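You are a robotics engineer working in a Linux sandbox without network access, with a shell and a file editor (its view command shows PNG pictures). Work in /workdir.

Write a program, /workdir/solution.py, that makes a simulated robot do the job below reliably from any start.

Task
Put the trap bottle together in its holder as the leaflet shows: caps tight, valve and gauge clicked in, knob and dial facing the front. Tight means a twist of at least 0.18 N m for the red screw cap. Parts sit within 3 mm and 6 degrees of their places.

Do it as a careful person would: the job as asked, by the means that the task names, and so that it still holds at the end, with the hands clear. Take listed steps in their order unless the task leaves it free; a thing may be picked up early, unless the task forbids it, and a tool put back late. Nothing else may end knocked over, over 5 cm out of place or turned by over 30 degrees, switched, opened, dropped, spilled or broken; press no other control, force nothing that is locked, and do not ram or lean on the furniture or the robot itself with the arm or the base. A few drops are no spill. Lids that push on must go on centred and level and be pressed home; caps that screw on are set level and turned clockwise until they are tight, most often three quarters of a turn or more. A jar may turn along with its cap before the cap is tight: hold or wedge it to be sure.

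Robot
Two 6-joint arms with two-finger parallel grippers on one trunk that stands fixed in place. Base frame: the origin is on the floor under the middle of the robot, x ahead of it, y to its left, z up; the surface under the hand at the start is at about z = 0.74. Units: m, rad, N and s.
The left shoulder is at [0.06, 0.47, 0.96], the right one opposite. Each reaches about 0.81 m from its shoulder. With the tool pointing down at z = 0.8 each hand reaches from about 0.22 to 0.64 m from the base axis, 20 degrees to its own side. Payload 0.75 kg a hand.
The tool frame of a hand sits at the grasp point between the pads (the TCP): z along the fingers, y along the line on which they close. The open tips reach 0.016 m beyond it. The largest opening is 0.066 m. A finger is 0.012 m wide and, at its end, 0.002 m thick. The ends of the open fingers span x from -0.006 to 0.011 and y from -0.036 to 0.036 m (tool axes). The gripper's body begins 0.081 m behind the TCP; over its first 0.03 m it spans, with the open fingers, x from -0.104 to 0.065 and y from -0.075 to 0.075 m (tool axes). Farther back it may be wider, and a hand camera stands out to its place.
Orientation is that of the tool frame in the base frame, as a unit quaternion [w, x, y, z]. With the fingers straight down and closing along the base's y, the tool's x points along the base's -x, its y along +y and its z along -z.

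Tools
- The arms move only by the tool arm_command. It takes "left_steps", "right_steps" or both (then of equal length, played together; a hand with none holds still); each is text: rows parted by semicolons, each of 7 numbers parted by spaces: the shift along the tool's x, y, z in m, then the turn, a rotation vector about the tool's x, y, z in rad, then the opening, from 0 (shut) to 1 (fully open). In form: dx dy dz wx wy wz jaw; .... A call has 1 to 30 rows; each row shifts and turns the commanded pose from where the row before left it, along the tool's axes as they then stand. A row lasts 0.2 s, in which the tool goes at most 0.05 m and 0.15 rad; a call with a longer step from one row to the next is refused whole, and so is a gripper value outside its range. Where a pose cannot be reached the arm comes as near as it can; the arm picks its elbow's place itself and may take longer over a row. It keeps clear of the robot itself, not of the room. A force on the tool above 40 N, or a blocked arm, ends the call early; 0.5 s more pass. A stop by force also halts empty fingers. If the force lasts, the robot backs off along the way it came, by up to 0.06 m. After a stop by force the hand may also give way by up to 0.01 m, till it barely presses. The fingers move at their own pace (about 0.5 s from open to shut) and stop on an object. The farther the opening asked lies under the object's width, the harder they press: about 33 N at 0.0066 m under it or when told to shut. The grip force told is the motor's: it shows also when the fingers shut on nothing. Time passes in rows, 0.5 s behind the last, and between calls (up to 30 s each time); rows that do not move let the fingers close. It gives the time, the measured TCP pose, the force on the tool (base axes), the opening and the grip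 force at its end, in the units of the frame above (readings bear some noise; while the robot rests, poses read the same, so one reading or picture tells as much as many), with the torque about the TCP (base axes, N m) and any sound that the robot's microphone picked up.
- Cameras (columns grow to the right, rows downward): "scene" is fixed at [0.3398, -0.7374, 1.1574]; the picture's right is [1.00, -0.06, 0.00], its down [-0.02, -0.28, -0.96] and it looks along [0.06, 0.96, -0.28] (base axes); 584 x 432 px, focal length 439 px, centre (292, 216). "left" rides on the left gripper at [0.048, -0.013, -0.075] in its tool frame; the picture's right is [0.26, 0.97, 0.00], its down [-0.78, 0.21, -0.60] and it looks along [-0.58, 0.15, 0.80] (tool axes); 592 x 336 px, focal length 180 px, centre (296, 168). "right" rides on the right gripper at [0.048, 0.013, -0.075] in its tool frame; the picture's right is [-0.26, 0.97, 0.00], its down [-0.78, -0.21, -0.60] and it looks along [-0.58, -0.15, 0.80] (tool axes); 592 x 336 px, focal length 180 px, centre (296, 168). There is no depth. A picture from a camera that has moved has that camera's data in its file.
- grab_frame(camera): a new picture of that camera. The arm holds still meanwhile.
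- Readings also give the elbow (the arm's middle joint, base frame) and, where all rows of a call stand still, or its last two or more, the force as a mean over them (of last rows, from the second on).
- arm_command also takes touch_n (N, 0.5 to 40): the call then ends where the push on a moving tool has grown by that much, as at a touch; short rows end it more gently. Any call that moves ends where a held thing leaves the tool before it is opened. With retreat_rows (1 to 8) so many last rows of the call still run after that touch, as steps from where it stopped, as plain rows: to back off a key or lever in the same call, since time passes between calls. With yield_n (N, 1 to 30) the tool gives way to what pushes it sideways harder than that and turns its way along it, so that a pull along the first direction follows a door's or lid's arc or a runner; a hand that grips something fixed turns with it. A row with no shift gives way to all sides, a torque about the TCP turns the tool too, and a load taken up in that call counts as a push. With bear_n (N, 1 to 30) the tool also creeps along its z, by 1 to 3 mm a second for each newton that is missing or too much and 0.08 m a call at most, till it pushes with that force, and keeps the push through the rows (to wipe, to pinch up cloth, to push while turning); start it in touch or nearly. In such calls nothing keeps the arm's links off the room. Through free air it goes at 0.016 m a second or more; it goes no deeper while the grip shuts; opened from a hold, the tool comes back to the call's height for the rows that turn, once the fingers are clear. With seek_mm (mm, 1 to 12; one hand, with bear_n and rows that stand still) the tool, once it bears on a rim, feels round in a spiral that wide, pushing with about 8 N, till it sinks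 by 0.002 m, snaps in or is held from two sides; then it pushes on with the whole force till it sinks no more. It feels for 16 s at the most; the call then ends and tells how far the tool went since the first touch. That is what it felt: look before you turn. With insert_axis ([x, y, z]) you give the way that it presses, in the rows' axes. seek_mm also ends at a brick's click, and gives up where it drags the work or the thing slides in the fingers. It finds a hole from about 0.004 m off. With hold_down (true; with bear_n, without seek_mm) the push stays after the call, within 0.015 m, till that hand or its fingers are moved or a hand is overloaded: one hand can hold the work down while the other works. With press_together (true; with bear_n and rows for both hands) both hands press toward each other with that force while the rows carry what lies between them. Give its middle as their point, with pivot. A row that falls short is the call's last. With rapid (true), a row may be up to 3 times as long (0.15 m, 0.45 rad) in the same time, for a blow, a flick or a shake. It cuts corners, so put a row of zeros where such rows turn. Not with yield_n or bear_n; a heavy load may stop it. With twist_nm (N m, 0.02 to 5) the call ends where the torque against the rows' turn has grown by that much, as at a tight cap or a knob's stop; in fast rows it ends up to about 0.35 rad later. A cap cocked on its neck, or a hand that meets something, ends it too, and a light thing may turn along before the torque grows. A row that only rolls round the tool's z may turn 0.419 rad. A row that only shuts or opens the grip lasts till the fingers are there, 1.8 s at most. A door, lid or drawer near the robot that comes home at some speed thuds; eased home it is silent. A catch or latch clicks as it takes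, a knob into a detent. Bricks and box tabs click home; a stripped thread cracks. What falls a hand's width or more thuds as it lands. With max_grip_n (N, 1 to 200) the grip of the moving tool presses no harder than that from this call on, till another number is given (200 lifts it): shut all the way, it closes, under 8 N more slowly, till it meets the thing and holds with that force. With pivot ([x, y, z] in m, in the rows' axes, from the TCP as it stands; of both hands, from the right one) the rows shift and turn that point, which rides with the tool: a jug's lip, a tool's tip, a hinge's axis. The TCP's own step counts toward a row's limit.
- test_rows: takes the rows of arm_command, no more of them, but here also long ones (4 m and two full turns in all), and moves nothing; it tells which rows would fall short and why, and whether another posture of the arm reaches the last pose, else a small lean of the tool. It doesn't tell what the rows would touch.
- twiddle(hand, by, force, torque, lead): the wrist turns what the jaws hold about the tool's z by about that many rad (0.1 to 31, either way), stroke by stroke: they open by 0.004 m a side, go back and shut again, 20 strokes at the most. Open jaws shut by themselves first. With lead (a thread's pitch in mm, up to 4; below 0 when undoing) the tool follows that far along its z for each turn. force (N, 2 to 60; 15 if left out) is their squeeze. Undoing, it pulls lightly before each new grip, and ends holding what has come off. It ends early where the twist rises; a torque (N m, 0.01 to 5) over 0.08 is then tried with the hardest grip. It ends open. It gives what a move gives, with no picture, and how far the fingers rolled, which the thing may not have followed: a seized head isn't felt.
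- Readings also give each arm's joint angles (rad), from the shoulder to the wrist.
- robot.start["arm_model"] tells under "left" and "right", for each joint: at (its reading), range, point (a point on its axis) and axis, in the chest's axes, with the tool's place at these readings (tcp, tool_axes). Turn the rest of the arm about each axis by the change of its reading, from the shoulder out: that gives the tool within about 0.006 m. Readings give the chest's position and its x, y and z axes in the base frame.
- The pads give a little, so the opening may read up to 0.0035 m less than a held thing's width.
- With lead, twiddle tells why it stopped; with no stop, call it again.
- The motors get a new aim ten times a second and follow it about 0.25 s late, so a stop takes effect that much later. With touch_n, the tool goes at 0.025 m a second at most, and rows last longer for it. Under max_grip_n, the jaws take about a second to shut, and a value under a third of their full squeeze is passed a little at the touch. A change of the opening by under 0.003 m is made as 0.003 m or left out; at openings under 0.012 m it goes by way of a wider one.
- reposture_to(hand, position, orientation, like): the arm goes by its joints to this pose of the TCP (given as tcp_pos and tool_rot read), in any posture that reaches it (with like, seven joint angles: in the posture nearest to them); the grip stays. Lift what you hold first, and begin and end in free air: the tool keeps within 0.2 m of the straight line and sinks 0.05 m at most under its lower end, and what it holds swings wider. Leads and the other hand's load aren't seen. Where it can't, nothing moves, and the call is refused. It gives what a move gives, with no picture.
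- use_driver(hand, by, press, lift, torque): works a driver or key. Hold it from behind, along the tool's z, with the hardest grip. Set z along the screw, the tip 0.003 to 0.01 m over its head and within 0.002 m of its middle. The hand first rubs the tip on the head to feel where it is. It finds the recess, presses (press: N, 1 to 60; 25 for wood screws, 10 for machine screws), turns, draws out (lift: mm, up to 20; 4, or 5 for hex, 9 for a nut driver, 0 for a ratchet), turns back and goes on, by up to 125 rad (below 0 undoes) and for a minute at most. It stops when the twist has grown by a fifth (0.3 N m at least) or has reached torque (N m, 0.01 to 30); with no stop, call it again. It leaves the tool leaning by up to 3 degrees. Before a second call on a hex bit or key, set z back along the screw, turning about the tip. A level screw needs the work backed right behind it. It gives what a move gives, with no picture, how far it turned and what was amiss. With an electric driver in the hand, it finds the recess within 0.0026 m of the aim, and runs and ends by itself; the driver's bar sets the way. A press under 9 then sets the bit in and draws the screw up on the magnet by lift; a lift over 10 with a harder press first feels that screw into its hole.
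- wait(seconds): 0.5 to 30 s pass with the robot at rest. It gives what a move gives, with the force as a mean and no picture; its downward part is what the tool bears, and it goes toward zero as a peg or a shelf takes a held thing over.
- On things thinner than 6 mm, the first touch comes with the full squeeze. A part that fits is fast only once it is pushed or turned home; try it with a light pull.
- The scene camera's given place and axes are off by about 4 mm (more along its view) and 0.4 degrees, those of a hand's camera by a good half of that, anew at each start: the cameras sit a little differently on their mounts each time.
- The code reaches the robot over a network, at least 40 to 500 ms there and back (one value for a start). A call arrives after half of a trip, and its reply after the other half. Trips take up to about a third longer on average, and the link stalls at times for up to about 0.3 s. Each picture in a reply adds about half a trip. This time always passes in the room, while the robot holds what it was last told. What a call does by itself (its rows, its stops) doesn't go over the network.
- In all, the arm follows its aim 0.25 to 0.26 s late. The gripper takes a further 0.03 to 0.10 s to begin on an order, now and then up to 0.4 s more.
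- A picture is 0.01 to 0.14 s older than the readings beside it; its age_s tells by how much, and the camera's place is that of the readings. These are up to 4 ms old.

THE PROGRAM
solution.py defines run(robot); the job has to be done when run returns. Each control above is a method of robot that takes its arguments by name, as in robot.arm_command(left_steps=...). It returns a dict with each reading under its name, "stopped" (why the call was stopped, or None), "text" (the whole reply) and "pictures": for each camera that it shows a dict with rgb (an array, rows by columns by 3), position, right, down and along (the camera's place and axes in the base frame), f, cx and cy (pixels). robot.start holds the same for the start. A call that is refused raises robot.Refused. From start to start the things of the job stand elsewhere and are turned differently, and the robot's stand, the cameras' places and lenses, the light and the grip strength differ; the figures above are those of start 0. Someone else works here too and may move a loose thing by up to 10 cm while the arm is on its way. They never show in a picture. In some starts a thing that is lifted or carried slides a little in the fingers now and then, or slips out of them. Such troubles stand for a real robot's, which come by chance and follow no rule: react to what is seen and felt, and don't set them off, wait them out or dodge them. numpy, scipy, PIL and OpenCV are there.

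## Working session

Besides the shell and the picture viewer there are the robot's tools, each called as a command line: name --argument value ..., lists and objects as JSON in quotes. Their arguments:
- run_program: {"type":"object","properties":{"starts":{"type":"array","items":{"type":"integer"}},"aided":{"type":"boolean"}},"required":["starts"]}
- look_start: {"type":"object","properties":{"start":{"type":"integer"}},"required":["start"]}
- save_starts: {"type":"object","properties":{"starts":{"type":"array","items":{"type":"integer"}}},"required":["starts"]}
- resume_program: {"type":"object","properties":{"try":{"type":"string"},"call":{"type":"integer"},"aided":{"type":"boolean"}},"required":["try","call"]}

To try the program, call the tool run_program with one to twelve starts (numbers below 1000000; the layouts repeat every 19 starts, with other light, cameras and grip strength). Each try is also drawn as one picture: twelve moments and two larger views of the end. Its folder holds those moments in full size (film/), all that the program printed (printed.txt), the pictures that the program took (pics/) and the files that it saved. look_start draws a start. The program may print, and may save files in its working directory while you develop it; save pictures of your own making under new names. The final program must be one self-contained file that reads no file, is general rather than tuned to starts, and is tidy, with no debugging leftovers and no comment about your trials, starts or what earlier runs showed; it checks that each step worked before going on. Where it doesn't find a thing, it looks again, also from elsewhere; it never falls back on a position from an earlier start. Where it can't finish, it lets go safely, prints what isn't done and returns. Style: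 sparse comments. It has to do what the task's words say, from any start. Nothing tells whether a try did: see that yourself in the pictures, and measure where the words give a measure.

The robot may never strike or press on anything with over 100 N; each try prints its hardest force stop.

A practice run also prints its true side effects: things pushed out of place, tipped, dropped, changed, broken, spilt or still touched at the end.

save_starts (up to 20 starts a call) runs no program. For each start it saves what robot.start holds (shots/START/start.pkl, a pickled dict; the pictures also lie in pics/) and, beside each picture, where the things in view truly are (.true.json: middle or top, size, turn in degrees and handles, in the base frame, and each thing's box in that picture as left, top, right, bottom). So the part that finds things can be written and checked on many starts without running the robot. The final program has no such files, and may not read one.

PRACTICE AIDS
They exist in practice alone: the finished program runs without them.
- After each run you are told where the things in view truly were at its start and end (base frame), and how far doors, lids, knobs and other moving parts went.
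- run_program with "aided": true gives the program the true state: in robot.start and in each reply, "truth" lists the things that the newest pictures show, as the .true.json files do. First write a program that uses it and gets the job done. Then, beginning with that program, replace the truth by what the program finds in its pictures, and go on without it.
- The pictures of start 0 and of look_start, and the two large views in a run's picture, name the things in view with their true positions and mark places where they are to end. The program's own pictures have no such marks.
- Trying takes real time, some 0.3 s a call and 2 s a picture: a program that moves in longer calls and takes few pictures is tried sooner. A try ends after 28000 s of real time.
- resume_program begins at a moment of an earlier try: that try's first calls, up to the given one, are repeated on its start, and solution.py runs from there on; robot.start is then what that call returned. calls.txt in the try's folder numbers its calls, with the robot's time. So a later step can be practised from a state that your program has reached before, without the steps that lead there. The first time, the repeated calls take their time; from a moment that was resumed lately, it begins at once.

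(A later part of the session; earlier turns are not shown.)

run_program --starts '[161,162,163,164,165,166,167,168,169,170,171,172]'

```text
start 161: the program ran to its end; ended at 786 s after 460 calls; force stops 0; side effects: none; picture: runs/044_start161/film.png
truly, at the start (base frame, m): three-neck bottle middle [0.523, -0.042, 0.81], turned -64.0 degrees; long dip tube middle [0.511, 0.332, 0.833], turned -103.0 degrees; short outlet tube middle [0.499, 0.281, 0.876], turned -103.0 degrees; red screw cap middle [0.371, 0.206, 0.749], turned -177.0 degrees; red screw cap middle [0.397, 0.112, 0.749], turned -178.0 degrees; vent valve middle [0.313, -0.002, 0.782], turned -62.0 degrees; vacuum gauge middle [0.35, -0.056, 0.789], turned -62.0 degrees; tube stand middle [0.505, 0.307, 0.806], turned -103.0 degrees; fitting block middle [0.336, -0.03, 0.753], turned -62.0 degrees; orange lead middle [0.359, -0.302, 0.743]; orange plug middle [0.451, -0.326, 0.746], turned 90.0 degrees; orange plug middle [0.451, -0.374, 0.746], turned 90.0 degrees; orange lead middle [0.359, -0.397, 0.743]; orange plug middle [0.451, -0.421, 0.746], turned 90.0 degrees
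truly, at the end (base frame, m): three-neck bottle middle [0.468, 0.09, 0.816], turned -93.0 degrees; long dip tube middle [0.484, 0.126, 0.847], turned -92.0 degrees; short outlet tube middle [0.479, 0.052, 0.89], turned -77.0 degrees; red screw cap middle [0.484, 0.126, 0.883], turned -165.0 degrees; red screw cap middle [0.479, 0.052, 0.883], turned -24.0 degrees; vent valve middle [0.474, 0.089, 0.88], turned -91.0 degrees; vacuum gauge middle [0.482, 0.088, 0.936], turned -90.0 degrees; orange lead middle [0.359, -0.492, 0.743]; orange plug middle [0.451, -0.516, 0.746], turned 90.0 degrees; orange plug middle [0.451, -0.469, 0.746], turned 90.0 degrees; orange lead middle [0.359, -0.397, 0.743]; orange plug middle [0.451, -0.421, 0.746], turned 90.0 degrees; orange plug middle [0.451, -0.374, 0.746], turned 90.0 degrees; tube stand middle [0.505, 0.307, 0.806], turned -103.0 degrees; cartridge block middle [0.538, 0.685, 0.749], turned -90.0 degrees; orange lead middle [0.359, -0.302, 0.743]
The trap bottle is put together.

start 162: the program ran to its end; ended at 799 s after 517 calls; force stops 0; side effects: none; picture: runs/044_start162/film.png
truly, at the start (base frame, m): three-neck bottle middle [0.461, -0.201, 0.81], turned 83.0 degrees; long dip tube middle [0.504, 0.153, 0.833], turned -107.0 degrees; short outlet tube middle [0.489, 0.103, 0.876], turned -107.0 degrees; red screw cap middle [0.347, 0.169, 0.749], turned -111.0 degrees; red screw cap middle [0.35, -0.018, 0.749], turned -177.0 degrees; vent valve middle [0.306, -0.135, 0.782], turned -72.0 degrees; vacuum gauge middle [0.334, -0.194, 0.789], turned -72.0 degrees; tube stand middle [0.496, 0.128, 0.806], turned -107.0 degrees; fitting block middle [0.325, -0.166, 0.753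], turned -72.0 degrees; leaflet middle [0.706, -0.028, 0.873], turned -103.0 degrees; orange lead middle [0.359, -0.452, 0.743]
truly, at the end (base frame, m): three-neck bottle middle [0.47, -0.061, 0.816], turned -92.0 degrees; long dip tube middle [0.485, -0.024, 0.847], turned -33.0 degrees; short outlet tube middle [0.482, -0.098, 0.89], turned -93.0 degrees; red screw cap middle [0.485, -0.024, 0.883], turned -13.0 degrees; red screw cap middle [0.482, -0.098, 0.883], turned -14.0 degrees; vent valve middle [0.475, -0.061, 0.88], turned -91.0 degrees; vacuum gauge middle [0.481, -0.061, 0.936], turned -92.0 degrees; orange lead middle [0.359, -0.547, 0.743]; orange lead middle [0.359, -0.642, 0.743]; orange lead middle [0.359, -0.452, 0.743]; orange plug middle [0.451, -0.571, 0.746], turned 90.0 degrees; orange plug middle [0.451, -0.524, 0.746], turned 90.0 degrees; orange plug middle [0.451, -0.619, 0.746], turned 90.0 degrees; orange plug middle [0.451, -0.476, 0.746], turned 90.0 degrees; orange plug middle [0.451, -0.666, 0.746], turned 90.0 degrees; orange plug middle [0.451, -0.429, 0.746], turned 90.0 degrees
The trap bottle is put together.

start 163: the program ran to its end; ended at 816 s after 515 calls; force stops 0; side effects: none; picture: runs/044_start163/film.png
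truly, at the start (base frame, m): three-neck bottle middle [0.491, -0.18, 0.81], turned 160.0 degrees; long dip tube middle [0.556, 0.267, 0.833], turned -98.0 degrees; short outlet tube middle [0.548, 0.216, 0.876], turned -98.0 degrees; red screw cap middle [0.305, 0.235, 0.749], turned -95.0 degrees; red screw cap middle [0.396, 0.104, 0.749], turned -179.0 degrees; vent valve middle [0.338, -0.054, 0.782], turned -89.0 degrees; vacuum gauge middle [0.347, -0.119, 0.789], turned -89.0 degrees; fitting block middle [0.347, -0.089, 0.753], turned -89.0 degrees; yellow vial middle [0.46, 0.765, 0.774], turned -90.0 degrees; blue vial middle [0.512, 0.765, 0.774], turned -90.0 degrees; orange lead middle [0.359, -0.352, 0.743]; red vial middle [0.564, 0.765, 0.774], turned -90.0 degrees; tap block middle [0.538, 0.7, 0.749], turned -90.0 degrees; vial block middle [0.538, 0.765, 0.749], turned -90.0 degrees; orange plug middle [0.451, -0.376, 0.746], turned 90.0 degrees; cartridge block middle [0.538, 0.635, 0.749], turned -90.0 degrees
truly, at the end (base frame, m): three-neck bottle middle [0.469, 0.04, 0.816], turned -94.0 degrees; long dip tube middle [0.485, 0.076, 0.847], turned -95.0 degrees; short outlet tube middle [0.48, 0.002, 0.89], turned -79.0 degrees; red screw cap middle [0.485, 0.076, 0.883], turned -84.0 degrees; red screw cap middle [0.48, 0.002, 0.883], turned 32.0 degrees; vent valve middle [0.474, 0.039, 0.88], turned -93.0 degrees; vacuum gauge middle [0.483, 0.039, 0.936], turned -95.0 degrees; orange lead middle [0.359, -0.542, 0.743]; orange lead middle [0.359, -0.447, 0.743]; orange plug middle [0.451, -0.566, 0.746], turned 90.0 degrees; orange plug middle [0.451, -0.519, 0.746], turned 90.0 degrees; orange plug middle [0.451, -0.471, 0.746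], turned 90.0 degrees; orange plug middle [0.451, -0.424, 0.746], turned 90.0 degrees; orange lead middle [0.359, -0.352, 0.743]; orange plug middle [0.451, -0.376, 0.746], turned 90.0 degrees; yellow vial middle [0.46, 0.765, 0.774], turned -90.0 degrees
The trap bottle is put together.

start 164: the program ran to its end; ended at 770 s after 496 calls; force stops 0; side effects: none; picture: runs/044_start164/film.png
truly, at the start (base frame, m): three-neck bottle middle [0.477, -0.188, 0.81], turned 172.0 degrees; long dip tube middle [0.467, 0.26, 0.833], turned -105.0 degrees; short outlet tube middle [0.453, 0.21, 0.876], turned -105.0 degrees; red screw cap middle [0.309, 0.264, 0.749], turned -110.0 degrees; red screw cap middle [0.315, 0.143, 0.749], turned -48.0 degrees; vent valve middle [0.326, -0.077, 0.782], turned -84.0 degrees; vacuum gauge middle [0.34, -0.141, 0.789], turned -84.0 degrees; fitting block middle [0.337, -0.111, 0.753], turned -84.0 degrees; tube stand middle [0.46, 0.235, 0.806], turned -105.0 degrees; orange lead middle [0.359, -0.352, 0.743]; orange plug middle [0.451, -0.329, 0.746], turned 90.0 degrees; orange plug middle [0.451, -0.376, 0.746], turned 90.0 degrees; orange plug middle [0.451, -0.424, 0.746], turned 90.0 degrees; orange lead middle [0.359, -0.447, 0.743]; leaflet middle [0.729, 0.036, 0.873], turned -72.0 degrees; orange plug middle [0.451, -0.471, 0.746], turned 90.0 degrees
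truly, at the end (base frame, m): three-neck bottle middle [0.468, 0.039, 0.816], turned -94.0 degrees; long dip tube middle [0.484, 0.076, 0.847], turned -64.0 degrees; short outlet tube middle [0.479, 0.002, 0.89], turned -50.0 degrees; red screw cap middle [0.484, 0.076, 0.883], turned -62.0 degrees; red screw cap middle [0.479, 0.002, 0.883], turned 37.0 degrees; vent valve middle [0.474, 0.039, 0.88], turned -92.0 degrees; vacuum gauge middle [0.481, 0.039, 0.936], turned -92.0 degrees; orange lead middle [0.359, -0.542, 0.743]; orange lead middle [0.359, -0.447, 0.743]; orange plug middle [0.451, -0.566, 0.746], turned 90.0 degrees; orange plug middle [0.451, -0.519, 0.746], turned 90.0 degrees; orange plug middle [0.451, -0.471, 0.746], turned 90.0 degrees; orange plug middle [0.451, -0.424, 0.746], turned 90.0 degrees; orange lead middle [0.359, -0.352, 0.743]; orange plug middle [0.451, -0.376, 0.746], turned 90.0 degrees; cartridge block middle [0.538, 0.635, 0.749], turned -90.0 degrees
The trap bottle is put together.

start 165: the program ran to its end; ended at 901 s after 442 calls; force stops 0; side effects: none; picture: runs/044_start165/film.png
truly, at the start (base frame, m): three-neck bottle middle [0.538, -0.173, 0.81], turned -86.0 degrees; long dip tube middle [0.542, 0.208, 0.833], turned -71.0 degrees; short outlet tube middle [0.559, 0.159, 0.876], turned -71.0 degrees; red screw cap middle [0.336, 0.24, 0.749], turned -69.0 degrees; red screw cap middle [0.388, 0.161, 0.749], turned -86.0 degrees; vent valve middle [0.35, 0.02, 0.782], turned -91.0 degrees; vacuum gauge middle [0.357, -0.045, 0.789], turned -91.0 degrees; fitting block middle [0.357, -0.015, 0.753], turned -91.0 degrees; tube stand middle [0.551, 0.183, 0.806], turned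 -71.0 degrees; orange lead middle [0.359, -0.352, 0.743]; orange plug middle [0.451, -0.329, 0.746], turned 90.0 degrees
truly, at the end (base frame, m): three-neck bottle middle [0.469, 0.039, 0.816], turned -93.0 degrees; long dip tube middle [0.484, 0.076, 0.847], turned -63.0 degrees; short outlet tube middle [0.48, 0.002, 0.89], turned -66.0 degrees; red screw cap middle [0.484, 0.076, 0.883], turned -68.0 degrees; red screw cap middle [0.48, 0.002, 0.883], turned 151.0 degrees; vent valve middle [0.474, 0.039, 0.88], turned -90.0 degrees; vacuum gauge middle [0.482, 0.038, 0.936], turned -93.0 degrees; orange lead middle [0.359, -0.542, 0.743]; orange lead middle [0.359, -0.447, 0.743]; orange plug middle [0.451, -0.565, 0.746], turned 90.0 degrees; orange plug middle [0.451, -0.519, 0.746], turned 90.0 degrees; orange plug middle [0.451, -0.47, 0.746], turned 90.0 degrees; orange plug middle [0.451, -0.424, 0.746], turned 90.0 degrees; orange lead middle [0.359, -0.352, 0.743]; orange plug middle [0.451, -0.375, 0.746], turned 90.0 degrees; yellow vial middle [0.46, 0.765, 0.774], turned -90.0 degrees
The trap bottle is put together.

start 166: the program ran to its end; ended at 799 s after 474 calls; force stops 0; side effects: none; picture: runs/044_start166/film.png
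truly, at the start (base frame, m): three-neck bottle middle [0.51, -0.131, 0.81], turned -84.0 degrees; long dip tube middle [0.477, 0.282, 0.833], turned -101.0 degrees; short outlet tube middle [0.467, 0.231, 0.876], turned -101.0 degrees; red screw cap middle [0.348, 0.222, 0.749], turned -65.0 degrees; red screw cap middle [0.319, 0.118, 0.749], turned -84.0 degrees; vent valve middle [0.321, -0.124, 0.782], turned -71.0 degrees; vacuum gauge middle [0.35, -0.183, 0.789], turned -71.0 degrees; tube stand middle [0.472, 0.256, 0.806], turned -101.0 degrees; fitting block middle [0.34, -0.155, 0.753], turned -71.0 degrees; orange lead middle [0.359, -0.352, 0.743]; leaflet middle [0.719, 0.047, 0.873], turned -86.0 degrees
truly, at the end (base frame, m): three-neck bottle middle [0.467, 0.04, 0.816], turned -92.0 degrees; long dip tube middle [0.482, 0.077, 0.847], turned -67.0 degrees; short outlet tube middle [0.479, 0.003, 0.89], turned -29.0 degrees; red screw cap middle [0.482, 0.077, 0.883], turned 164.0 degrees; red screw cap middle [0.479, 0.003, 0.883], turned 124.0 degrees; vent valve middle [0.473, 0.04, 0.88], turned -92.0 degrees; vacuum gauge middle [0.481, 0.04, 0.936], turned -94.0 degrees; orange lead middle [0.359, -0.542, 0.743]; orange lead middle [0.359, -0.447, 0.743]; orange plug middle [0.451, -0.566, 0.746], turned 90.0 degrees; orange plug middle [0.451, -0.519, 0.746], turned 90.0 degrees; orange plug middle [0.451, -0.471, 0.746], turned 90.0 degrees; orange plug middle [0.451, -0.424, 0.746], turned 90.0 degrees; orange lead middle [0.359, -0.352, 0.743]; orange plug middle [0.451, -0.376, 0.746], turned 90.0 degrees; orange plug middle [0.451, -0.329, 0.746], turned 90.0 degrees
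The trap bottle is put together.

start 167: the program ran to its end; ended at 876 s after 605 calls; force stops 0; side effects: none; picture: runs/044_start167/film.png
truly, at the start (base frame, m): three-neck bottle middle [0.488, -0.181, 0.81], turned 0.0 degrees; long dip tube middle [0.464, 0.235, 0.833], turned -97.0 degrees; short outlet tube middle [0.457, 0.183, 0.876], turned -97.0 degrees; red screw cap middle [0.342, 0.247, 0.749], turned -90.0 degrees; red screw cap middle [0.392, 0.111, 0.749], turned 95.0 degrees; vent valve middle [0.33, -0.145, 0.782], turned -101.0 degrees; vacuum gauge middle [0.325, -0.211, 0.789], turned -101.0 degrees; fitting block middle [0.331, -0.181, 0.753], turned -101.0 degrees; orange plug middle [0.451, -0.329, 0.746], turned 90.0 degrees; orange lead middle [0.359, -0.352, 0.743]; orange plug middle [0.451, -0.376, 0.746], turned 90.0 degrees; tube stand middle [0.461, 0.209, 0.806], turned -97.0 degrees; orange plug middle [0.451, -0.424, 0.746], turned 90.0 degrees; orange lead middle [0.359, -0.447, 0.743]; orange plug middle [0.451, -0.471, 0.746], turned 90.0 degrees; orange plug middle [0.451, -0.519, 0.746], turned 90.0 degrees
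truly, at the end (base frame, m): three-neck bottle middle [0.468, 0.039, 0.816], turned -92.0 degrees; long dip tube middle [0.483, 0.076, 0.847], turned -48.0 degrees; short outlet tube middle [0.479, 0.002, 0.89], turned -49.0 degrees; red screw cap middle [0.483, 0.076, 0.883], turned -53.0 degrees; red screw cap middle [0.48, 0.002, 0.883], turned -174.0 degrees; vent valve middle [0.473, 0.039, 0.88], turned -93.0 degrees; vacuum gauge middle [0.481, 0.038, 0.936], turned -93.0 degrees; orange lead middle [0.359, -0.542, 0.743]; orange lead middle [0.359, -0.447, 0.743]; orange plug middle [0.451, -0.566, 0.746], turned 90.0 degrees; orange plug middle [0.451, -0.519, 0.746], turned 90.0 degrees; orange plug middle [0.451, -0.471, 0.746], turned 90.0 degrees; orange plug middle [0.451, -0.424, 0.746], turned 90.0 degrees; orange lead middle [0.359, -0.352, 0.743]; orange plug middle [0.451, -0.376, 0.746], turned 90.0 degrees; orange plug middle [0.451, -0.329, 0.746], turned 90.0 degrees
The trap bottle is put together.

start 168: the program ran to its end; ended at 902 s after 649 calls; force stops 0; side effects: none; picture: runs/044_start168/film.png
truly, at the start (base frame, m): three-neck bottle middle [0.514, -0.165, 0.81], turned -27.0 degrees; long dip tube middle [0.519, 0.249, 0.833], turned -106.0 degrees; short outlet tube middle [0.504, 0.199, 0.876], turned -106.0 degrees; red screw cap middle [0.343, 0.281, 0.749], turned -84.0 degrees; red screw cap middle [0.322, 0.097, 0.749], turned 100.0 degrees; vent valve middle [0.303, -0.078, 0.782], turned -74.0 degrees; vacuum gauge middle [0.329, -0.138, 0.789], turned -74.0 degrees; fitting block middle [0.32, -0.109, 0.753], turned -74.0 degrees; yellow vial middle [0.46, 0.765, 0.774],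 turned -90.0 degrees; blue vial middle [0.512, 0.765, 0.774], turned -90.0 degrees; orange lead middle [0.359, -0.352, 0.743]; orange plug middle [0.451, -0.329, 0.746], turned 90.0 degrees; red vial middle [0.564, 0.765, 0.774], turned -90.0 degrees; tap block middle [0.538, 0.7, 0.749], turned -90.0 degrees; vial block middle [0.538, 0.765, 0.749], turned -90.0 degrees; cartridge block middle [0.538, 0.635, 0.749], turned -90.0 degrees
truly, at the end (base frame, m): three-neck bottle middle [0.468, 0.039, 0.816], turned -93.0 degrees; long dip tube middle [0.484, 0.075, 0.847], turned -78.0 degrees; short outlet tube middle [0.48, 0.001, 0.89], turned -90.0 degrees; red screw cap middle [0.484, 0.075, 0.883], turned -21.0 degrees; red screw cap middle [0.48, 0.002, 0.883], turned 36.0 degrees; vent valve middle [0.474, 0.038, 0.88], turned -90.0 degrees; vacuum gauge middle [0.483, 0.038, 0.936], turned -92.0 degrees; orange lead middle [0.359, -0.542, 0.743]; orange lead middle [0.359, -0.447, 0.743]; orange plug middle [0.451, -0.566, 0.746], turned 90.0 degrees; orange plug middle [0.451, -0.519, 0.746], turned 90.0 degrees; orange plug middle [0.451, -0.471, 0.746], turned 90.0 degrees; orange plug middle [0.451, -0.424, 0.746], turned 90.0 degrees; orange lead middle [0.359, -0.352, 0.743]; orange plug middle [0.451, -0.376, 0.746], turned 90.0 degrees; cartridge block middle [0.538, 0.635, 0.749], turned -90.0 degrees
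The trap bottle is put together.

start 169: the program ran to its end; ended at 863 s after 594 calls; force stops 0; side effects: none; picture: runs/044_start169/film.png
truly, at the start (base frame, m): three-neck bottle middle [0.467, -0.207, 0.81], turned 2.0 degrees; long dip tube middle [0.564, 0.26, 0.833], turned -65.0 degrees; short outlet tube middle [0.586, 0.213, 0.876], turned -65.0 degrees; red screw cap middle [0.424, 0.28, 0.749], turned 26.0 degrees; red screw cap middle [0.363, 0.206, 0.749], turned -39.0 degrees; vent valve middle [0.352, -0.011, 0.782], turned -120.0 degrees; vacuum gauge middle [0.326, -0.072, 0.789], turned -120.0 degrees; fitting block middle [0.341, -0.046, 0.753], turned -120.0 degrees; yellow vial middle [0.46, 0.765, 0.774], turned -90.0 degrees; blue vial middle [0.512, 0.765, 0.774], turned -90.0 degrees; red vial middle [0.564, 0.765, 0.774], turned -90.0 degrees; vial block middle [0.538, 0.765, 0.749], turned -90.0 degrees; tap block middle [0.538, 0.7, 0.749], turned -90.0 degrees; cartridge block middle [0.538, 0.635, 0.749], turned -90.0 degrees; valve part block middle [0.448, 0.95, 0.749], turned -90.0 degrees; orange lead middle [0.359, -0.352, 0.743]
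truly, at the end (base frame, m): three-neck bottle middle [0.469, 0.039, 0.816], turned -94.0 degrees; long dip tube middle [0.485, 0.075, 0.847], turned -63.0 degrees; short outlet tube middle [0.48, 0.002, 0.89], turned -64.0 degrees; red screw cap middle [0.485, 0.075, 0.883], turned 36.0 degrees; red screw cap middle [0.48, 0.002, 0.883], turned 180.0 degrees; vent valve middle [0.474, 0.039, 0.88], turned -93.0 degrees; vacuum gauge middle [0.482, 0.038, 0.936], turned -92.0 degrees; orange lead middle [0.359, -0.542, 0.743]; orange lead middle [0.359, -0.447, 0.743]; orange plug middle [0.451, -0.566, 0.746], turned 90.0 degrees; orange plug middle [0.451, -0.519, 0.746], turned 90.0 degrees; orange plug middle [0.451, -0.471, 0.746], turned 90.0 degrees; orange plug middle [0.451, -0.424, 0.746], turned 90.0 degrees; orange lead middle [0.359, -0.352, 0.743]; orange plug middle [0.451, -0.376, 0.746], turned 90.0 degrees; yellow vial middle [0.46, 0.765, 0.774], turned -90.0 degrees
The trap bottle is put together.

start 170: the program ran to its end; ended at 763 s after 493 calls; force stops 0; side effects: none; picture: runs/044_start170/film.png
truly, at the start (base frame, m): three-neck bottle middle [0.53, -0.148, 0.81], turned 169.0 degrees; long dip tube middle [0.584, 0.271, 0.833], turned -122.0 degrees; short outlet tube middle [0.557, 0.227, 0.876], turned -122.0 degrees; red screw cap middle [0.471, 0.241, 0.749], turned 23.0 degrees; red screw cap middle [0.335, -0.006, 0.749], turned 21.0 degrees; vent valve middle [0.324, -0.09, 0.782], turned -111.0 degrees; vacuum gauge middle [0.308, -0.153, 0.789], turned -111.0 degrees; yellow vial middle [0.46, 0.765, 0.774], turned -90.0 degrees; blue vial middle [0.512, 0.765, 0.774], turned -90.0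 degrees; fitting block middle [0.319, -0.125, 0.753], turned -111.0 degrees; tap block middle [0.538, 0.7, 0.749], turned -90.0 degrees; red vial middle [0.564, 0.765, 0.774], turned -90.0 degrees; vial block middle [0.538, 0.765, 0.749], turned -90.0 degrees; cartridge block middle [0.538, 0.635, 0.749], turned -90.0 degrees; green vial middle [0.616, 0.765, 0.774], turned -90.0 degrees; valve part block middle [0.448, 0.95, 0.749], turned -90.0 degrees
truly, at the end (base frame, m): three-neck bottle middle [0.468, 0.041, 0.816], turned -90.0 degrees; long dip tube middle [0.481, 0.078, 0.847], turned -60.0 degrees; short outlet tube middle [0.481, 0.004, 0.89], turned -90.0 degrees; red screw cap middle [0.481, 0.078, 0.883], turned -107.0 degrees; red screw cap middle [0.481, 0.004, 0.883], turned 155.0 degrees; vent valve middle [0.473, 0.041, 0.879], turned -91.0 degrees; vacuum gauge middle [0.481, 0.041, 0.936], turned -89.0 degrees; orange lead middle [0.359, -0.542, 0.743]; orange plug middle [0.451, -0.566, 0.746], turned 90.0 degrees; orange lead middle [0.359, -0.447, 0.743]; orange plug middle [0.451, -0.519, 0.746], turned 90.0 degrees; orange plug middle [0.451, -0.471, 0.746], turned 90.0 degrees; orange plug middle [0.451, -0.424, 0.746], turned 90.0 degrees; cartridge block middle [0.538, 0.635, 0.749], turned -90.0 degrees; orange lead middle [0.359, -0.352, 0.743]; orange plug middle [0.451, -0.376, 0.746], turned 90.0 degrees
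The trap bottle is put together.

start 171: the program ran to its end; ended at 800 s after 479 calls; force stops 0; side effects: none; picture: runs/044_start171/film.png
truly, at the start (base frame, m): three-neck bottle middle [0.486, -0.144, 0.81], turned 141.0 degrees; long dip tube middle [0.581, 0.229, 0.833], turned -95.0 degrees; short outlet tube middle [0.577, 0.177, 0.876], turned -95.0 degrees; red screw cap middle [0.328, 0.199, 0.749], turned -49.0 degrees; red screw cap middle [0.393, 0.218, 0.749], turned -49.0 degrees; vent valve middle [0.305, -0.025, 0.782], turned -97.0 degrees; vacuum gauge middle [0.305, -0.091, 0.789], turned -97.0 degrees; fitting block middle [0.309, -0.061, 0.753], turned -97.0 degrees; yellow vial middle [0.46, 0.815, 0.774], turned -90.0 degrees; orange lead middle [0.359, -0.302, 0.743]; blue vial middle [0.512, 0.815, 0.774], turned -90.0 degrees; orange plug middle [0.451, -0.279, 0.746], turned 90.0 degrees; tap block middle [0.538, 0.75, 0.749], turned -90.0 degrees; cartridge block middle [0.538, 0.685, 0.749], turned -90.0 degrees; red vial middle [0.564, 0.815, 0.774], turned -90.0 degrees; vial block middle [0.538, 0.815, 0.749], turned -90.0 degrees
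truly, at the end (base frame, m): three-neck bottle middle [0.469, 0.089, 0.816], turned -90.0 degrees; long dip tube middle [0.483, 0.126, 0.847], turned -89.0 degrees; short outlet tube middle [0.483, 0.052, 0.89], turned -91.0 degrees; red screw cap middle [0.483, 0.052, 0.883], turned -149.0 degrees; red screw cap middle [0.483, 0.126, 0.883], turned -50.0 degrees; vent valve middle [0.475, 0.089, 0.88], turned -91.0 degrees; vacuum gauge middle [0.483, 0.088, 0.936], turned -89.0 degrees; orange lead middle [0.359, -0.492, 0.743]; orange plug middle [0.451, -0.516, 0.746], turned 90.0 degrees; orange plug middle [0.451, -0.469, 0.746], turned 90.0 degrees; orange lead middle [0.359, -0.397, 0.743]; orange plug middle [0.451, -0.421, 0.746], turned 90.0 degrees; orange plug middle [0.451, -0.374, 0.746], turned 90.0 degrees; cartridge block middle [0.538, 0.685, 0.749], turned -90.0 degrees; orange lead middle [0.359, -0.302, 0.743]; orange plug middle [0.451, -0.326, 0.746], turned 90.0 degrees
The trap bottle is put together.

start 172: the program ran to its end; ended at 833 s after 481 calls; force stops 0; side effects: none; picture: runs/044_start172/film.png
truly, at the start (base frame, m): three-neck bottle middle [0.486, -0.099, 0.81], turned 137.0 degrees; long dip tube middle [0.504, 0.303, 0.833], turned -58.0 degrees; short outlet tube middle [0.532, 0.259, 0.876], turned -58.0 degrees; red screw cap middle [0.394, 0.332, 0.749], turned -144.0 degrees; red screw cap middle [0.407, 0.212, 0.749], turned 112.0 degrees; vent valve middle [0.304, 0.017, 0.782], turned -86.0 degrees; vacuum gauge middle [0.316, -0.047, 0.789], turned -86.0 degrees; fitting block middle [0.314, -0.017, 0.753], turned -86.0 degrees; orange lead middle [0.359, -0.302, 0.743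]; orange plug middle [0.451, -0.279, 0.746], turned 90.0 degrees; yellow vial middle [0.46, 0.815, 0.774], turned -90.0 degrees; orange plug middle [0.451, -0.325, 0.746], turned 90.0 degrees; blue vial middle [0.512, 0.815, 0.774], turned -90.0 degrees; orange plug middle [0.451, -0.374, 0.746], turned 90.0 degrees; orange lead middle [0.359, -0.397, 0.743]; red vial middle [0.564, 0.815, 0.774], turned -90.0 degrees
truly, at the end (base frame, m): three-neck bottle middle [0.469, 0.09, 0.816], turned -93.0 degrees; long dip tube middle [0.484, 0.126, 0.847], turned -47.0 degrees; short outlet tube middle [0.48, 0.052, 0.89], turned -49.0 degrees; red screw cap middle [0.484, 0.126, 0.883], turned -132.0 degrees; red screw cap middle [0.48, 0.052, 0.883], turned -21.0 degrees; vent valve middle [0.474, 0.09, 0.88], turned -94.0 degrees; vacuum gauge middle [0.481, 0.089, 0.936], turned -92.0 degrees; orange lead middle [0.359, -0.492, 0.743]; orange plug middle [0.451, -0.515, 0.746], turned 90.0 degrees; orange plug middle [0.451, -0.469, 0.746], turned 90.0 degrees; orange lead middle [0.359, -0.397, 0.743]; orange plug middle [0.451, -0.42, 0.746], turned 90.0 degrees; orange plug middle [0.451, -0.374, 0.746], turned 90.0 degrees; cartridge block middle [0.538, 0.685, 0.749], turned -90.0 degrees; orange lead middle [0.359, -0.302, 0.743]; orange plug middle [0.451, -0.325, 0.746], turned 90.0 degrees
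The trap bottle is put together.
```

View /workdir/runs/044_start163/film.png

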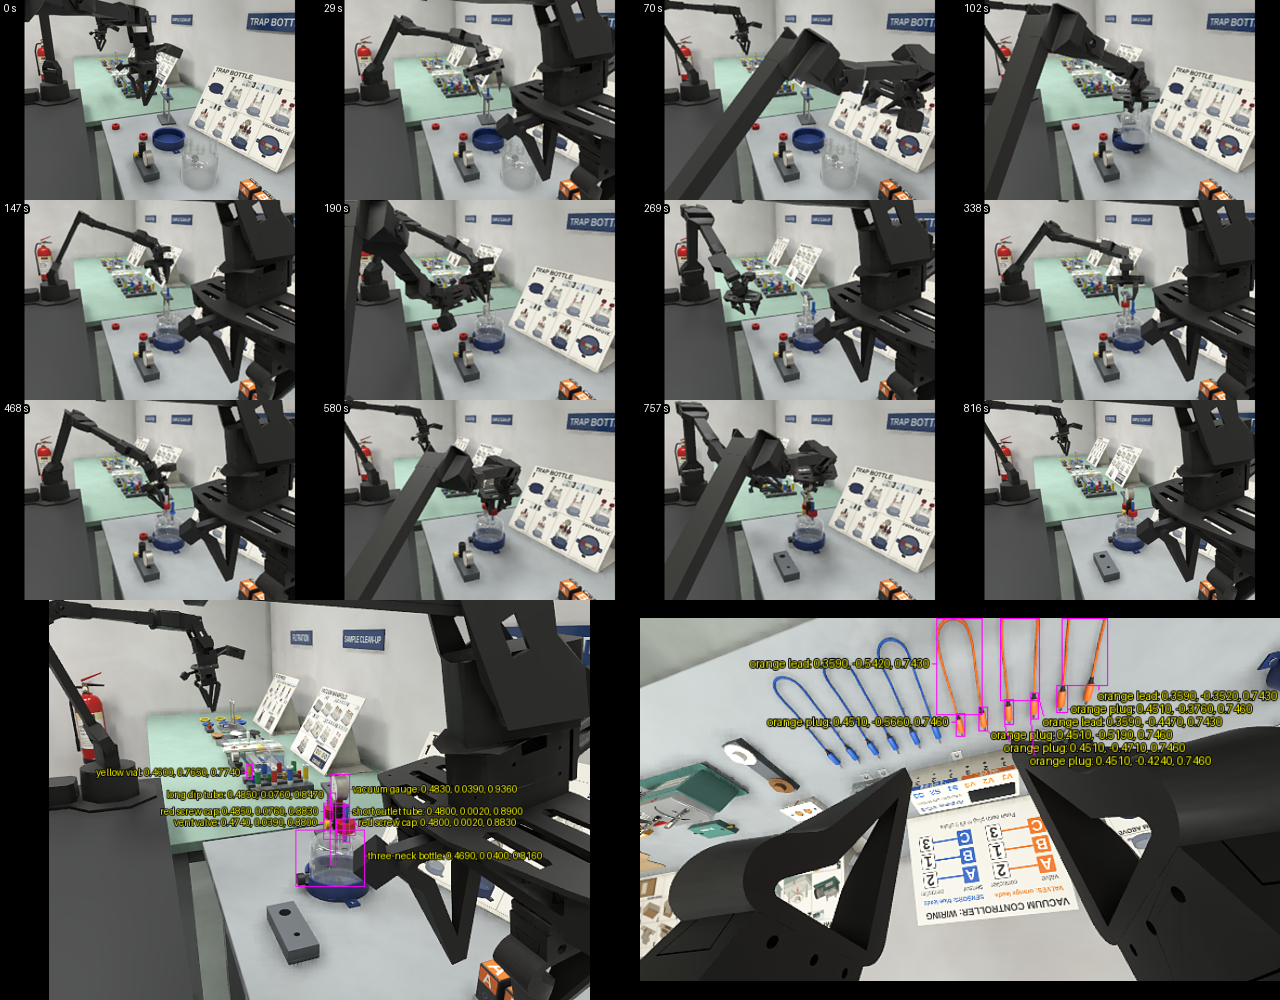

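```bash
cd /workdir; ls runs/044_start167; for s in 161 162 163 164 165 166 167 168 169 170 171 172; do echo "== $s"; cat runs/044_start$s/printed.txt | head -20; done; head -30 runs/044_start167/calls.txt | cut -c1-220
```

```text
calls.txt
film
film.png
pics
printed.txt
solution.py
== 161
The trap bottle is put together.
== 162
The trap bottle is put together.
== 163
The trap bottle is put together.
== 164
The trap bottle is put together.
== 165
The trap bottle is put together.
== 166
The trap bottle is put together.
== 167
The trap bottle is put together.
== 168
The trap bottle is put together.
== 169
The trap bottle is put together.
== 170
The trap bottle is put together.
== 171
The trap bottle is put together.
== 172
The trap bottle is put together.
1 3.0 s arm_command
2 5.8 s arm_command
3 5.9 s grab_frame
4 8.1 s arm_command
5 8.2 s grab_frame
6 13.7 s arm_command
7 13.8 s grab_frame
8 16.6 s arm_command
9 16.8 s grab_frame
10 20.2 s arm_command
11 20.3 s grab_frame
12 23.2 s arm_command
13 23.3 s grab_frame
14 27.8 s arm_command
15 27.9 s grab_frame
16 29.7 s arm_command
17 29.9 s grab_frame
18 32.3 s arm_command
19 32.4 s grab_frame
20 37.2 s arm_command
21 39.3 s arm_command
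22 39.4 s grab_frame
23 41.8 s arm_command
24 41.9 s grab_frame
25 47.7 s arm_command
26 47.9 s grab_frame
27 50.7 s arm_command
28 50.8 s grab_frame
29 54.2 s arm_command
30 54.4 s grab_frame
```

```bash
cd /workdir; ls runs/044_start163/pics | tail -12; ls start0 start0/pics; cat dev/t35.py; ls shots | head -5; cat shots/0/pics/000_scene.true.json 2>/dev/null | head -c 3000
```

```text
520_right.json
520_right.png
521_left.json
521_left.png
534_right.json
534_right.png
535_left.json
535_left.png
557_right.json
557_right.png
558_left.json
558_left.png
start0:
pics

start0/pics:
000_left.json
000_left.png
000_right.json
000_right.png
000_scene.json
000_scene.png
import sys,glob; sys.path.insert(0,'/workdir/dev')
from harness import *
for d in sorted(sum([glob.glob('/workdir/runs/%s*'%b) for b in sys.argv[1:]],[])):
    st=sorted(glob.glob(d+'/stage_*.pkl'),key=lambda f:int(f.split('_')[-1][:-4]))
    if not st: continue
    j=load(st[-1])
    if not j.gauge.done: continue
    out=[]
    for p in (j.bottle,j.parts[5],j.gauge):
        nom=SAME; x=p
        while x is not j.holder: nom=x.seat@nom; x=x.socket
        act=inv(j.holder.pose)@p.pose
        v=(apply(act,p.body.middle)-apply(nom,p.body.middle))*1e3
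        out.append('%s %s |%.1f| tilt %.1f yaw %.1f'%(p.name[:3],v,norm(v),np.degrees(lean_of(act)),np.degrees(yaw_of(act))))
    print(d[-12:],' ; '.join(out))
0
1
10
11
12
{"time_s": 0.0, "things": [{"name": "three-neck bottle", "centre": [0.486, -0.144, 0.81], "size": [0.113, 0.14, 0.14], "yaw": 141.0, "tilt": 0, "foot_top_z": [0.74, 0.88], "box": [322, 275, 398, 387]}, {"name": "long dip tube", "centre": [0.581, 0.229, 0.833], "size": [0.023, 0.023, 0.158], "yaw": -95.0, "tilt": 0, "foot_top_z": [0.754, 0.912], "box": [364, 198, 373, 263]}, {"name": "short outlet tube", "centre": [0.577, 0.177, 0.876], "size": [0.023, 0.023, 0.072], "yaw": -95.0, "tilt": 0, "foot_top_z": [0.84, 0.912], "box": [368, 204, 378, 236]}, {"name": "red screw cap", "centre": [0.328, 0.199, 0.749], "size": [0.034, 0.034, 0.019], "yaw": -49.0, "tilt": 0, "foot_top_z": [0.74, 0.759], "box": [255, 266, 270, 279]}, {"name": "red screw cap", "centre": [0.393, 0.218, 0.749], "size": [0.034, 0.034, 0.019], "yaw": -49.0, "tilt": 0, "foot_top_z": [0.74, 0.759], "box": [283, 262, 297, 275]}, {"name": "vent valve", "centre": [0.305, -0.025, 0.782], "size": [0.024, 0.04, 0.067], "yaw": -97.0, "tilt": 0, "foot_top_z": [0.749, 0.816], "box": [237, 286, 260, 317]}, {"name": "vacuum gauge", "centre": [0.305, -0.091, 0.789], "size": [0.048, 0.022, 0.068], "yaw": -97.0, "tilt": 0, "foot_top_z": [0.755, 0.823], "box": [238, 301, 256, 336]}, {"name": "fitting block", "centre": [0.309, -0.061, 0.753], "size": [0.13, 0.05, 0.026], "yaw": -97.0, "tilt": 0, "foot_top_z": [0.74, 0.766], "box": [229, 306, 269, 360]}, {"name": "yellow vial", "centre": [0.46, 0.815, 0.774], "size": [0.019, 0.019, 0.06], "yaw": -90.0, "tilt": 0, "foot_top_z": [0.744, 0.804], "box": [296, 190, 301, 202]}, {"name": "blue vial", "centre": [0.512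, 0.815, 0.774], "size": [0.019, 0.019, 0.06], "yaw": -90.0, "tilt": 0, "foot_top_z": [0.744, 0.804], "box": [310, 189, 315, 202]}, {"name": "orange lead", "centre": [0.359, -0.302, 0.743], "corners": [[0.307, -0.284, 0.742], [0.307, -0.321, 0.742], [0.429, -0.326, 0.746], [0.429, -0.279, 0.746]], "top_z": 0.747, "box": [243, 420, 339, 432]}, {"name": "orange plug", "centre": [0.451, -0.279, 0.746], "size": [0.013, 0.013, 0.048], "yaw": 90.0, "tilt": 90, "foot_top_z": [0.74, 0.753], "box": [339, 414, 375, 426]}, {"name": "tap block", "centre": [0.538, 0.75, 0.749], "size": [0.034, 0.2, 0.018], "yaw": -90.0, "tilt": 0, "foot_top_z": [0.74, 0.758], "box": [293, 204, 351, 213]}, {"name": "cartridge block", "centre": [0.538, 0.685, 0.749], "size": [0.034, 0.2, 0.018], "yaw": -90.0, "tilt": 0, "foot_top_z": [0.74, 0.758], "box": [295, 209, 354, 218]}, {"name": "vial block", "centre": [0.538, 0.815, 0.749], "size": [0.034, 0.2, 0.018], "yaw": -90.0, "tilt": 0, "foot_top_z": [0.74, 0.758], "box": [292, 200, 342, 207]}, {"name": "red vial", "centre": [0.564, 0.815, 0.774], "size": [0.019, 0.019, 0.06], "yaw": -90.0, "tilt": 0, "foot_top_z": [0.744, 0.804], "box": [324, 188, 329, 202]}]}
```

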